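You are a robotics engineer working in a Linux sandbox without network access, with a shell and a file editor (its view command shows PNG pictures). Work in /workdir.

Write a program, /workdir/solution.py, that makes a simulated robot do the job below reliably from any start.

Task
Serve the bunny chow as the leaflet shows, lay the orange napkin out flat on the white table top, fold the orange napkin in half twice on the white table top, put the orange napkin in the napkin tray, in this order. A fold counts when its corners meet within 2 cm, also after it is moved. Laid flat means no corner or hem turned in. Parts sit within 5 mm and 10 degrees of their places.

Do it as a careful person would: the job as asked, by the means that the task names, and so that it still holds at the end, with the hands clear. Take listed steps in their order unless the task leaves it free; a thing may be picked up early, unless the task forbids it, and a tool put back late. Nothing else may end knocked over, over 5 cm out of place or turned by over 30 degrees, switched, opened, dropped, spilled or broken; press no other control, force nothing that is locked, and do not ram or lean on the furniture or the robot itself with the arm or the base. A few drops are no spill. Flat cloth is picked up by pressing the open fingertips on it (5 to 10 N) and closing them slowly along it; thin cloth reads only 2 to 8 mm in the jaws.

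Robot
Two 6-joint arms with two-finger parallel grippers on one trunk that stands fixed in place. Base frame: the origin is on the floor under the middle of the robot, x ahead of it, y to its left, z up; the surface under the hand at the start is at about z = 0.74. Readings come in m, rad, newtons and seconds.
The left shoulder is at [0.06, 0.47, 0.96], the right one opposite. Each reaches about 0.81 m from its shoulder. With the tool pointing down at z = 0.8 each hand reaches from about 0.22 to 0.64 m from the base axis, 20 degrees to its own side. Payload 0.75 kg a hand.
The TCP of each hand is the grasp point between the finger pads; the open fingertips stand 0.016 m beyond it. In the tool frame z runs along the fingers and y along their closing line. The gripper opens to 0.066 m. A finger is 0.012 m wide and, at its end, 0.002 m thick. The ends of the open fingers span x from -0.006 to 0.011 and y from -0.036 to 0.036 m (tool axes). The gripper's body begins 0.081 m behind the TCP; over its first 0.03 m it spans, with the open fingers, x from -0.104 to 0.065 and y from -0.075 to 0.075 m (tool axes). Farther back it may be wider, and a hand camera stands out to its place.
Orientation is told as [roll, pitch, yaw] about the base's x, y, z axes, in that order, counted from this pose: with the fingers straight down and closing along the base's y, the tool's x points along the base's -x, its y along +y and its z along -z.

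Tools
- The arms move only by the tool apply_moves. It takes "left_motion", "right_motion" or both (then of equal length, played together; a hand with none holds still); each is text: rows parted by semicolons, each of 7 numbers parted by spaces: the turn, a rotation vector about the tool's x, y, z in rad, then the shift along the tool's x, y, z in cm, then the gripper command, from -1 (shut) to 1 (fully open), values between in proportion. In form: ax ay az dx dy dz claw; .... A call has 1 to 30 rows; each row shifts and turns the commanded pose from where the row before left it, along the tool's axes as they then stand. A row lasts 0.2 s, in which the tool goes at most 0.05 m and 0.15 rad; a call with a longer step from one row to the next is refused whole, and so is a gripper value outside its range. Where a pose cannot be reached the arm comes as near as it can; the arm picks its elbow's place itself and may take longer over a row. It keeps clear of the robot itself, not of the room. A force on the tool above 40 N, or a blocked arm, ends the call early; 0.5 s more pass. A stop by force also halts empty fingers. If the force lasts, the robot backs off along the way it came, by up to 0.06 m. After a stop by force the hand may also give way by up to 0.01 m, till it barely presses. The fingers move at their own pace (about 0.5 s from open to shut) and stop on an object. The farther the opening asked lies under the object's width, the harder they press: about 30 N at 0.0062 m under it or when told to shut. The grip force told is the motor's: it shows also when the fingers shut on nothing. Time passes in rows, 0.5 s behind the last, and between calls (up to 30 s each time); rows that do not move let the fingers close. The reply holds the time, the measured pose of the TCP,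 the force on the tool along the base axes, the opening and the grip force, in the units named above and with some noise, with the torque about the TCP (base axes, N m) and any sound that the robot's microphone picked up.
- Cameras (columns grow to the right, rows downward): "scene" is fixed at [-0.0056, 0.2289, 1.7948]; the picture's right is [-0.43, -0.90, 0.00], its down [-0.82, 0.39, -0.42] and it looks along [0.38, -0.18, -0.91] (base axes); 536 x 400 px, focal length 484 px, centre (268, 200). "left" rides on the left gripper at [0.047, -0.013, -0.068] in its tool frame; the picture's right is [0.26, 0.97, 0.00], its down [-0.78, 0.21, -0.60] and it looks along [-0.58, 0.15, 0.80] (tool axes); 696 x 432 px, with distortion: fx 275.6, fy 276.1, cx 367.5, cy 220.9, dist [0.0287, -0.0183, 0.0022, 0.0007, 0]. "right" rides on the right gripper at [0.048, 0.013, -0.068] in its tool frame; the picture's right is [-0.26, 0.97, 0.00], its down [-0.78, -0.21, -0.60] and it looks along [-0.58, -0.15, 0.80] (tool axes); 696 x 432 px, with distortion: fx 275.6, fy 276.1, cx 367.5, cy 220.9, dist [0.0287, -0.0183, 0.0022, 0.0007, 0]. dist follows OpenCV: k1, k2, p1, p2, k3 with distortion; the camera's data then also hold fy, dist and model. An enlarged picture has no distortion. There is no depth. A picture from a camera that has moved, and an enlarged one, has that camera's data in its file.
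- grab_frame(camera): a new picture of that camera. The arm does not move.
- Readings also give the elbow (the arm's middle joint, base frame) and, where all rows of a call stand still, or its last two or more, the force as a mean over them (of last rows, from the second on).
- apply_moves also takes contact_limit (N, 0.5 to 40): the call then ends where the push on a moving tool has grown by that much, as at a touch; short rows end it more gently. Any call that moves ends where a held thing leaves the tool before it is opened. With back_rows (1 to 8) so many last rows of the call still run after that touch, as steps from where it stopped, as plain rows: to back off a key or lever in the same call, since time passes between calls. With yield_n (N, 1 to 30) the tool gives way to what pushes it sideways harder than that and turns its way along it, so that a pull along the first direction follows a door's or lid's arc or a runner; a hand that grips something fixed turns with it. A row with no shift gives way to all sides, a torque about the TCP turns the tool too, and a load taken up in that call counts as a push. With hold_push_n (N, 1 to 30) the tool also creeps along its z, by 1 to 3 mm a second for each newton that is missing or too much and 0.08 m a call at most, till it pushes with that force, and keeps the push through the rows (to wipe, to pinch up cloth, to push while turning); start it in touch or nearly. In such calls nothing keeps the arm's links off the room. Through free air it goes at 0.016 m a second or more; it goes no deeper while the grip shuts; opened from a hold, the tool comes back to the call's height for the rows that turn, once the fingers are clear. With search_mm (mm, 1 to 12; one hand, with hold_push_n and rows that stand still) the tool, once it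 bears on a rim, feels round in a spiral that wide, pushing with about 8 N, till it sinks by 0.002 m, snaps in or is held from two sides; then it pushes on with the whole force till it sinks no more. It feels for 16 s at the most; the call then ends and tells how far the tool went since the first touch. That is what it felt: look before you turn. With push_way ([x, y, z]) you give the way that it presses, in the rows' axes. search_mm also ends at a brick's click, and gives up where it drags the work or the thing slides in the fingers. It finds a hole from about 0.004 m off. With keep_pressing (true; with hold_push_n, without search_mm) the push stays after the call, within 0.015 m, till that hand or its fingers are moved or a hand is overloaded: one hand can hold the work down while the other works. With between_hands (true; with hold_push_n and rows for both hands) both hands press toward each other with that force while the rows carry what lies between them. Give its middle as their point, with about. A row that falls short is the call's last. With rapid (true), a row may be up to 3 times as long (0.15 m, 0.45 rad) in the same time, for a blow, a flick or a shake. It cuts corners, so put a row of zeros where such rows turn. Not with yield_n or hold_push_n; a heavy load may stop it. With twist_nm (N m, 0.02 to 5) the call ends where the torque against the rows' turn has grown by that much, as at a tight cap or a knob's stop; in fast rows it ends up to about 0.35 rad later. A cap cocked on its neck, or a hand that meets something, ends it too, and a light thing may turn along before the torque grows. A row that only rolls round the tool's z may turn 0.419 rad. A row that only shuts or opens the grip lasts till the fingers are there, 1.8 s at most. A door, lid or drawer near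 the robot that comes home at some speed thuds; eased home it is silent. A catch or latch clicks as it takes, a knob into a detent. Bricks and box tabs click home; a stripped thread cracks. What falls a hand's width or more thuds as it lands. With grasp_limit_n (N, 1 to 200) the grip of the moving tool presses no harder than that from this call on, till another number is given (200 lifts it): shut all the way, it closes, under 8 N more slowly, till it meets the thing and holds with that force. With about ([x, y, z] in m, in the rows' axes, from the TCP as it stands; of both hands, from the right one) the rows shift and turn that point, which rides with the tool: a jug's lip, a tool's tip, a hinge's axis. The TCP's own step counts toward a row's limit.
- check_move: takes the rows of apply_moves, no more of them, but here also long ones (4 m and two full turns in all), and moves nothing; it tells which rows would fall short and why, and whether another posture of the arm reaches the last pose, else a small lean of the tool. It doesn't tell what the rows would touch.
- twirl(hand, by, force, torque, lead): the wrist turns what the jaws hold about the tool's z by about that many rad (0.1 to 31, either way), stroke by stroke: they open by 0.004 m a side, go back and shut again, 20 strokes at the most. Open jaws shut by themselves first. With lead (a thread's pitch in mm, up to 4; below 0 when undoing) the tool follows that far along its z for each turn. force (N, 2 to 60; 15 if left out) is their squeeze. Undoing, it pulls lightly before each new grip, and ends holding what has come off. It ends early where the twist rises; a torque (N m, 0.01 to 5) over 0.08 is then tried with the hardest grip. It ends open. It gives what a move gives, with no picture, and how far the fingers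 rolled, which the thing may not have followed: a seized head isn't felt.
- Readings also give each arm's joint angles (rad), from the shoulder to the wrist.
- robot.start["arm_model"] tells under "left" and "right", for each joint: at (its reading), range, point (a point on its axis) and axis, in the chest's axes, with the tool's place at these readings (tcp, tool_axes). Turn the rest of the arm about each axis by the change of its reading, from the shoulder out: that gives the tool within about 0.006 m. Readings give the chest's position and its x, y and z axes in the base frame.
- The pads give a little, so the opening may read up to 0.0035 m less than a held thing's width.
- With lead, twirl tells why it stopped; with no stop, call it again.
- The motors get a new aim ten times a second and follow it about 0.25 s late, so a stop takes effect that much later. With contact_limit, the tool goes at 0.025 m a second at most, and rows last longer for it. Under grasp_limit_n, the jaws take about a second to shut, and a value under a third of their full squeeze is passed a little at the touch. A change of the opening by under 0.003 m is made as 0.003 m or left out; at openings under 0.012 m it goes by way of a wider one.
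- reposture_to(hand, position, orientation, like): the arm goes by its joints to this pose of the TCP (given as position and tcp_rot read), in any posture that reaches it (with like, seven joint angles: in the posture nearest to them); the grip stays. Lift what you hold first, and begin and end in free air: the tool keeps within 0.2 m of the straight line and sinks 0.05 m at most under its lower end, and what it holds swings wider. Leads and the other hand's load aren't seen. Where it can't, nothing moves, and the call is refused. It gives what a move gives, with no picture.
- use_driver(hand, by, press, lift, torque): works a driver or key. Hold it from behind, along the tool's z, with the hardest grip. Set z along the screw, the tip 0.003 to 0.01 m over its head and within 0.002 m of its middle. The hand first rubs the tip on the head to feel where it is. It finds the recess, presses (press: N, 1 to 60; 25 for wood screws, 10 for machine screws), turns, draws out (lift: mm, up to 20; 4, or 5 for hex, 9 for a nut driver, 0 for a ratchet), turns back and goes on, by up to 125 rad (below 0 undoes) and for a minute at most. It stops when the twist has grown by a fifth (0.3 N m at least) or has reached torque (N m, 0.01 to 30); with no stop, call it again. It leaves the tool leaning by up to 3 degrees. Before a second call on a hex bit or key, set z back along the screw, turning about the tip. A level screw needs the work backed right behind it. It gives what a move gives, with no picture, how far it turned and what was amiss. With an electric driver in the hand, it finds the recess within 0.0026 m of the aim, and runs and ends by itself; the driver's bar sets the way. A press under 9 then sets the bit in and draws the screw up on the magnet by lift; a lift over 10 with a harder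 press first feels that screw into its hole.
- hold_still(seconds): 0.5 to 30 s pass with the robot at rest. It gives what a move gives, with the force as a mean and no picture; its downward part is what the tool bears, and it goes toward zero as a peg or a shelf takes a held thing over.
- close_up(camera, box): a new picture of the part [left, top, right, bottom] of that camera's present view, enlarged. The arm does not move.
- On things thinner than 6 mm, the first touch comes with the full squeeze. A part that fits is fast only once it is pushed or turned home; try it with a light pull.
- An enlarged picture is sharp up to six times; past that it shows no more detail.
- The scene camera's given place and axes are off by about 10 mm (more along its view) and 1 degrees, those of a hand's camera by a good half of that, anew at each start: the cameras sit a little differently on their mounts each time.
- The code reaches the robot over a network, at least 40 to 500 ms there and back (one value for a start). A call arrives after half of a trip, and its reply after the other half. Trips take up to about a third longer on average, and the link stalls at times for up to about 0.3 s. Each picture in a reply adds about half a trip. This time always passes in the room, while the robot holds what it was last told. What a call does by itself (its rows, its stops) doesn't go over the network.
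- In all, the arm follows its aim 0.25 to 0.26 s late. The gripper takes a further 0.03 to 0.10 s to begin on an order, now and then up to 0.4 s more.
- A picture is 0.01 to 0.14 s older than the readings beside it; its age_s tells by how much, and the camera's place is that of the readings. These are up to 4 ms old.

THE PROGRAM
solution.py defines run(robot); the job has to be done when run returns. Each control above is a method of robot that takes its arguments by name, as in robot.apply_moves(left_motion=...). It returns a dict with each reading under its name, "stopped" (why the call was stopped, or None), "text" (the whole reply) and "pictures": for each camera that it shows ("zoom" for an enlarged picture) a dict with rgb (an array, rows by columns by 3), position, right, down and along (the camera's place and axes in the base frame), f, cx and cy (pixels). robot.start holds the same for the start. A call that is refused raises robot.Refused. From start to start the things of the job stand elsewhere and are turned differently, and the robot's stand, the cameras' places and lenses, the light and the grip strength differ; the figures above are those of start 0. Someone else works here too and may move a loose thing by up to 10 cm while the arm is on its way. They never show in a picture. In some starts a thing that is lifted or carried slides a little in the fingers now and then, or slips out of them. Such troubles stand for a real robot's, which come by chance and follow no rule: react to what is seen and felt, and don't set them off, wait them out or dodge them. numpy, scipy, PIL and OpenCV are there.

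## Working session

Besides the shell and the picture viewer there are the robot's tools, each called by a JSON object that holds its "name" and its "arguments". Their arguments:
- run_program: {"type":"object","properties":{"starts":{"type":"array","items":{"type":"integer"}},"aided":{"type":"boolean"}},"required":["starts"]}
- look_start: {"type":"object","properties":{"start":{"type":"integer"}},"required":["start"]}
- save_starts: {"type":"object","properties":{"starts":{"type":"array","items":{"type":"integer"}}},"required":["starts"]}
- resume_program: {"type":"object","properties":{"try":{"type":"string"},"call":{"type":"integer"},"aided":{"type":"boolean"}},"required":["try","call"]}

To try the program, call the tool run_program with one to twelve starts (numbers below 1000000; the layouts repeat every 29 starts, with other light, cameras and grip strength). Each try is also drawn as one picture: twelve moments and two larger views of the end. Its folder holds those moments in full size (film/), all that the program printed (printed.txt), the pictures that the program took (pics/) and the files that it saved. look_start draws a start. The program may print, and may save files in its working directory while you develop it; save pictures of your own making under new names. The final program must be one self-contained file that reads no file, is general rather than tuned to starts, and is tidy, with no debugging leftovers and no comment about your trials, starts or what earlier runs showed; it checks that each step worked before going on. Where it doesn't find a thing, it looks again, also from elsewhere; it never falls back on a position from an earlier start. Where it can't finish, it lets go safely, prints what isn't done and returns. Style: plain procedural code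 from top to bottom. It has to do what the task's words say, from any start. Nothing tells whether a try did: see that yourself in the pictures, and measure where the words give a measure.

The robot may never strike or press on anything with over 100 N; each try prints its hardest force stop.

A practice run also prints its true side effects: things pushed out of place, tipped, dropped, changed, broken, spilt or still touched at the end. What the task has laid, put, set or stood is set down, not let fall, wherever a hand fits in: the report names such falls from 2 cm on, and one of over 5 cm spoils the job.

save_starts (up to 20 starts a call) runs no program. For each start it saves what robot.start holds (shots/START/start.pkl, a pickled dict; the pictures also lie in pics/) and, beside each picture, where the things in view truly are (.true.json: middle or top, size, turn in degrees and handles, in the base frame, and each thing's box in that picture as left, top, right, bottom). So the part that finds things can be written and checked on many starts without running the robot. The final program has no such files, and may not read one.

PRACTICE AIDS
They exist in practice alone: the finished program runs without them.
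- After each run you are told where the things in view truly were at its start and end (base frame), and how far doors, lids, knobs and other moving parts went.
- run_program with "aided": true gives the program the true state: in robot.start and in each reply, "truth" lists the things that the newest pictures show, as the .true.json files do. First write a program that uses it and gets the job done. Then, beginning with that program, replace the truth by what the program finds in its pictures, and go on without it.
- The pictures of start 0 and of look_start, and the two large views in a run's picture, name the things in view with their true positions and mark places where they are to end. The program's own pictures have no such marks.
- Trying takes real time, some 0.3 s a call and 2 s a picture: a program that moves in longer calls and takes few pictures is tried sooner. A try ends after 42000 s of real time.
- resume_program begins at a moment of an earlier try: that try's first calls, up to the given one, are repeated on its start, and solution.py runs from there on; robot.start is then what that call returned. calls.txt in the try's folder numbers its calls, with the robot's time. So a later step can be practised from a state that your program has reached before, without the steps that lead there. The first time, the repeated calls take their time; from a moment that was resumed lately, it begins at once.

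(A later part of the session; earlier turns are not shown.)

View /workdir/v/a.png

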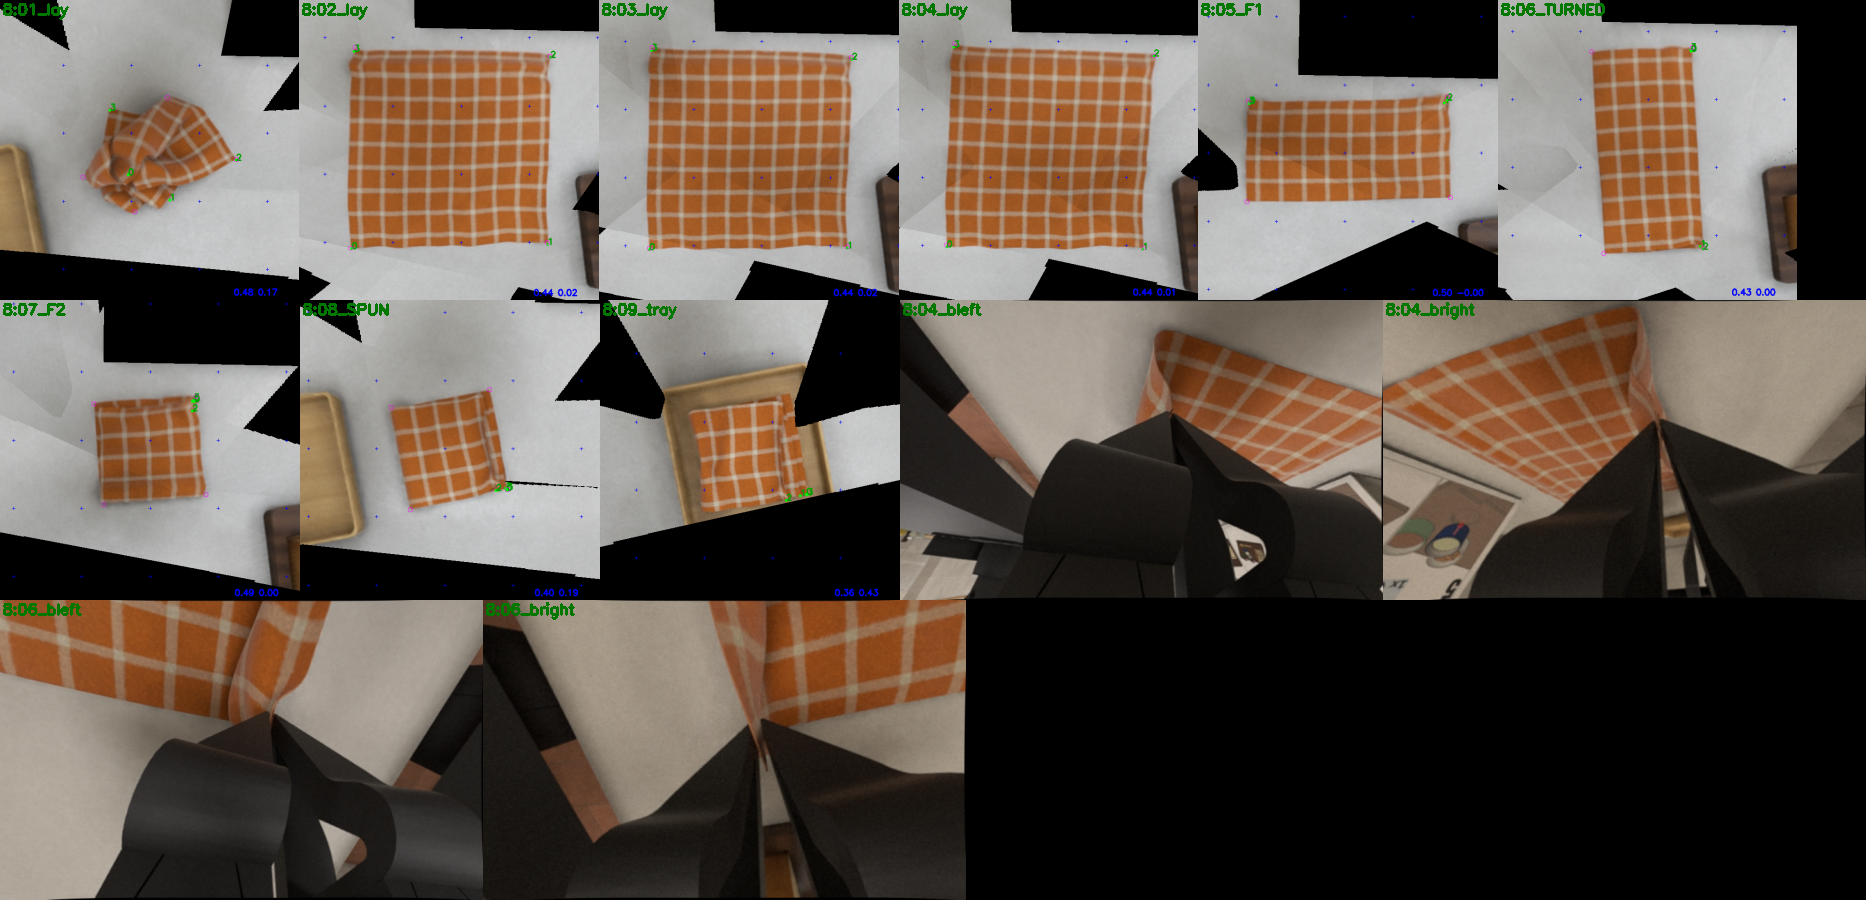

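```bash
cd /workdir && wc -l src/*.py && cat src/p8_fold.py && cat e21.py e22.py e23.py ex.py build.sh show.sh
```

```text
  285 src/p1_arms.py
  460 src/p2_sight.py
  165 src/p3_survey.py
  125 src/p4_room.py
  441 src/p5_serve.py
   71 src/p6_board.py
  271 src/p7_napkin.py
  143 src/p8_fold.py
 1961 total


# ---------------------------------------------------------------- folding

# A hem is taken with one finger on the cloth and the other on the table beside it.  For one layer and for two: how far
# inside the hem that finger comes down, the opening, whether the hands face in (1) or out (-1), and their lean.
HEM_GRIPS = {1: (0.022, 0.034, 1, -0.4), 2: (0.032, 0.044, -1, 0.3)}
BESIDE = 0.02
# The held hem's way down onto the other one: how far short of it, and how high.
FOLD_PATH = ((0.138, 0.145), (0.09, 0.105), (0.055, 0.06))
DROP = 0.028


def fold_pose(hand, layers, corner, forward, ahead, height, opening=0.0):
    """The pose and cost of a hand that is so far ahead of this corner, in the direction of the fold."""
    facing, lean = HEM_GRIPS[layers][2:]
    inward = SIDE[hand] * np.sign(forward[0]) * np.array([forward[1], -forward[0]])
    return cloth_pose(hand, corner[:2] + ahead * forward + BESIDE * inward, height, heading(facing * inward), opening, lean)


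def hem_pose(hand, layers, corner, forward):
    """The pose and cost of the grip at this corner, tipped so that the outer finger bears on the table."""
    inside, opening = HEM_GRIPS[layers][:2]
    pose, cost = fold_pose(hand, layers, corner, forward, inside - opening / 2, 0.0, opening)
    pose[3] += 0.025 * layers * np.sign(attitude(pose)[:2, 1] @ forward)
    return pose, cost


def plan_fold(corners, layers):
    """The corners to lift and those to lay them on, by hand, and the direction: away from the robot or towards it."""
    plans = []
    for first, second, extra in (([1, 2], [0, 3], 0.0), ([0, 3], [1, 2], 2.0)):
        lift, land = dict(zip(HANDS, corners[first])), dict(zip(HANDS, corners[second]))
        forward = unit((corners[second] - corners[first])[:, :2].sum(0))
        cost = sum(hem_pose(hand, layers, lift[hand], forward)[1] + 50 * (lift[hand][0] < 0.257)
                   + fold_pose(hand, layers, land[hand], forward, -0.022, DROP)[1] for hand in HANDS)
        plans.append((cost + extra, lift, land, forward))
    print('   fold costs', [round(p[0], 1) for p in plans])
    return min(plans, key=lambda plan: plan[0])[1:]


def left_behind(hand, point, forward):
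    """True if cloth is seen lying on the table where this hand has lifted its corner from."""
    points = at_height(laid(grid((-0.012, -0.02), (0.016, 0.021), 0.004), np.r_[point, heading(forward)]), TABLE + 0.002)
    view = look(hand)
    like = from_above([view], [likeness(view, "cloth")], points)
    print('   behind', hand, np.nanmean(like).round(2), np.isnan(like).mean().round(2)); cv2.imwrite('y%02d_b%s.png' % (_DEV['n'], hand), view['rgb'][..., ::-1])
    return np.nan_to_num(like).mean() > 0.25


def drop_hem(layers, corners, forward, start, end):
    """Let go of the hem a little above its place, moving on meanwhile, so that it uncurls as it sinks."""
    steps = zip(np.linspace(start, end, 4), (0.0, 0.044, 0.044, 0.044))
    rows = [{hand: np.r_[fold_pose(hand, layers, corners[hand], forward, ahead, DROP)[0], opening] for hand in HANDS} for ahead, opening in steps]
    play({hand: [row[hand] for row in rows] for hand in HANDS})
    set_opening(HANDS, 0.044)
    lift_off(HANDS)


def fold(corners, layers):
    """Take one end of the napkin by its two corners and lay it over on the other end.  Gives the direction, or None."""
    lift, land, forward = plan_fold(corners, layers)
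    inside, opening = HEM_GRIPS[layers][:2]
    hover({hand: hem_pose(hand, layers, lift[hand], forward)[0] for hand in HANDS})
    lift = {hand: closer_corner(hand, lift[hand]) for hand in HANDS}
    if any(corner is None for corner in lift.values()):
        return None

    def carry(ends, path):
        glide_pair([{hand: fold_pose(hand, layers, ends[hand], forward, ahead, height)[0] for hand in HANDS} for ahead, height in path])
        return holds(HANDS)

    held = pinch({hand: hem_pose(hand, layers, lift[hand], forward)[0] for hand in HANDS}, opening, 6.0 + layers); nap('   pinched')
    # The closing fingers draw the whole napkin towards them.
    land = {hand: land[hand] - np.r_[(opening / 2 - 0.004) * forward, 0, 0] for hand in HANDS}
    taken = {hand: where(hand)[:2] for hand in HANDS}
    held = held and carry(lift, [(0.075, 0.08)]); nap('   lifted')
    held = held and not any([left_behind(hand, taken[hand], forward) for hand in HANDS])
    if not (held and carry(land, [(-short, height - 0.005 * (layers - 1)) for short, height in FOLD_PATH[:1]])):
        carry(lift, [(0.06, 0.065), (0.02, DROP)])
        drop_hem(layers, lift, forward, 0.015, -0.005)
        return None
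    nap('   apex')
    carry(land, [(-short, height) for short, height in FOLD_PATH[1:]]); nap('   late')
    for hand in HANDS:
        found = find_corners([look(hand)], land[hand][:2], 0.03)
        found = found[np.abs(wrap(found[:, 2] - land[hand][2])) < 0.5]; print('   land', hand, (found[:1] - land[hand]).round(3))
        land[hand] = found[0] if len(found) else land[hand]
    carry(land, [(-inside - 0.006, DROP)]); nap('   down')
    drop_hem(layers, land, forward, -inside - 0.002, -0.01); nap('   dropped')
    JOB["cloth"] = (land["left"] + land["right"])[:2] / 2 - 0.07 * forward + circle(0.1)
    return forward


def turn_strip(forward):
    """Turn the once folded napkin a quarter round on the table, its fold to the left, with a fingertip of each hand."""
    start, sign = cloth_box(), np.sign(forward[0])
    end = np.r_[JOB["spot"][0] + 0.004, min(JOB["spot"][1], 0.0), -sign * np.pi / 2]
    places = [start + share * (end - start) for share in np.linspace(0, 1, 7)]
    slide([{hand: cloth_pose(hand, laid([0.0, SIDE[hand] * 0.12], place), 0.0, place[2] + sign * np.pi / 2)[0] for hand in HANDS} for place in places])
    JOB["cloth"] = end[:2] + circle(0.1)


def folded_corners(tag):
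    views = see_napkin()
    corners = spread_corners(views)
    sides = length(corners[:, :2] - np.roll(corners[:, :2], 1, 0))
    nap('%s share %.3f %s %s' % (tag, cloth_share(), corners[:, 3].round(2), (sides * 1e3).round())); topmap(tag, views, cloth_box()[:2], marks=corners[:, :2])
    return corners


def put_in_tray(forward):
    """Turn the folded napkin's last fold towards the tray, take it there, draw it over the rim and lay it down inside."""
    hand, start = "left", cloth_box()
    measure(look_at(hand, PLACE["tray"], 0.3), "tray", 0.14)
    tray = np.r_[PLACE["tray"][:2], wrap(PLACE["tray"][2], np.pi / 2)]
    start[2] += np.sign(forward[0]) * np.pi / 2
    end = np.r_[np.clip(laid([0.0, -0.2], tray)[0], JOB["edge"] + 0.12, 0.48), outline("tray")[:, 1].min() - 0.12, tray[2]]
    end[0] = max(end[0], 0.32)
    slide([{hand: cloth_pose(hand, place[:2], 0.0, place[2] - tray[2] / 2, OPENING)[0]} for place in np.linspace(start, end, 7)], OPENING)
    JOB["cloth"] = end[:2] + circle(0.1)
    folded_corners('SPUN')
    box = cloth_box()
    box[2] = tray[2] + wrap(box[2] - tray[2], np.pi / 2)
    reach = own_frame(box, JOB["cloth"])
    edge = np.median(reach[(np.abs(reach[:, 0]) < 0.02) & (reach[:, 1] > 0), 1])
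    pose, cost = cloth_pose(hand, laid([0.0, edge - 0.012], box), 0.0, box[2], 0.05)
    pose[3] -= 0.06
    print('   carry', pose, cost, PLACE['tray'], attitude(pose)[:, 1].round(2))
    hover({hand: pose})
    if not pinch({hand: pose}, 0.05, 8.0):
        smooth_down({hand: pose})
        return False
    nap('   pinched')

    def over(ahead, height):
        return cloth_pose(hand, laid([0.0, ahead], tray), height, tray[2])[0]

    glide({hand: [raised(pose, 0.05), over(-0.1, 0.07)]}, pace=0.015); nap('   rim')
    glide({hand: [over(0.03, 0.05), over(0.055, 0.018)]}, pace=0.015); nap('   in')
    set_opening([hand], 0.024, 2)
    lift_off([hand]); nap('TRAY')
    return True
STAGES=['room','flat','f1','turned','f2']
def napkin(first='room'):
    k=STAGES.index(first)
    if k<1:
        JOB['tag']='heap';JOB['Q']=lay_flat()
        if JOB['Q'] is None: return say('no flat')
        checkpoint('flat')
    if k<2:
        JOB['tag']='f1';JOB['fw']=fold(JOB['Q'],1);JOB['Q']=folded_corners('F1')
        if JOB['fw'] is None: return say('no f1')
        checkpoint('f1')
    if k<3:
        turn_strip(JOB['fw']);JOB['Q']=folded_corners('TURNED');checkpoint('turned')
    if k<4:
        for _ in range(3):
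            JOB['fw']=fold(JOB['Q'],2);JOB['Q']=folded_corners('F2')
            if JOB['fw'] is not None: break
        else: return say('no f2')
        checkpoint('f2')
    put_in_tray(JOB['fw'])
    v=look_at('left',PLACE['tray'],.3);topmap('tray',[v],PLACE['tray']);checkpoint('tray')
def run(robot):
    try:
        serve_all(robot)
        JOB['tag']='room';JOB['spot']=napkin_spot();print('NAPKIN spot',JOB['spot'],JOB['edge'],PLACE.get('leaflet'))
        say('room',make_room(),JOB['spot'])
        checkpoint('room');napkin()
    finally: dump()
def run(robot):
    resume(robot,'052','room')
    try:
        JOB['spot']=napkin_spot();make_room();print('NAPKIN spot',JOB['spot'],JOB['edge'],PLACE.get('leaflet'))
        napkin()
    finally: dump()
def resume(robot, base, tag):
    restore(robot, base + '_' + _os.getcwd().split('_')[-1], tag); _DEV['n'] = 0
def nap(tag=''):
    n = truth('orange napkin'); C = np.array(n['own_corners'])
    print(tag, ' '.join('%d,%d,%d' % (c[0] * 1e3, c[1] * 1e3, round(c[2] * 1e3 - 740)) for c in C), 'open', n['lies_open'], 'top', round(n['top_z'] * 1e3 - 740), 'd01,12,23,30,02,13', [int(round(1000*np.linalg.norm(C[a] - C[b]))) for a,b in ((0,1),(1,2),(2,3),(3,0),(0,2),(1,3))]); return C
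def top(name='top'):
    vs=see_napkin();nap(name);Q=spread_corners(vs);topmap(name,vs,cloth_box()[:2],marks=Q[:,:2]);print('   Q',Q[:,3].round(2),(length(Q[:,:2]-np.roll(Q[:,:2],1,0))*1e3).round(),'area %.3f'%(cv2.contourArea((JOB['cloth']*1e3).astype(np.float32))/298**2));return vs,Q
#!/bin/bash
# build.sh [experiment file]: concatenates the sources into solution.py
cd /workdir
if [ -n "$1" ]; then cat src/p*.py dev_hooks.py "$@" > solution.py; else cat src/p*.py > solution.py; fi
cat src/p*.py > lib.py; python3 -m py_compile solution.py
#!/bin/bash
# show.sh N: dev.txt of the newest N runs, and a montage with one row for each
cd /workdir; R=$(ls -d runs/* | tail -$1); for r in $R; do echo "== $r"; cat $r/dev.txt | cut -c1-${4:-230}; done
python3 - "${2:-330}" "${3:-x*}" $R <<'P'
import sys,cv2,numpy as np,glob
H=int(sys.argv[1]);rows=[]
for r in sys.argv[3:]:
    ims=[]
    for f in sorted(glob.glob(r+'/'+sys.argv[2]+'.png')):
        i=cv2.imread(f);i=cv2.resize(i,(int(H*i.shape[1]/i.shape[0]),H),interpolation=cv2.INTER_AREA);cv2.putText(i,r.split('start')[1]+':'+f.split('/')[-1][1:-4],(2,14),0,.5,(0,120,0),2);ims.append(i)
    rows+=ims
L=[[]]
for i in rows:
    if sum(k.shape[1] for k in L[-1])+i.shape[1]>2000: L.append([])
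    L[-1].append(i)
L=[np.hstack(l) for l in L];W=max(r.shape[1] for r in L)
cv2.imwrite('v/a.png',np.vstack([np.pad(r,((0,0),(0,W-r.shape[1]),(0,0))) for r in L]))
P
```

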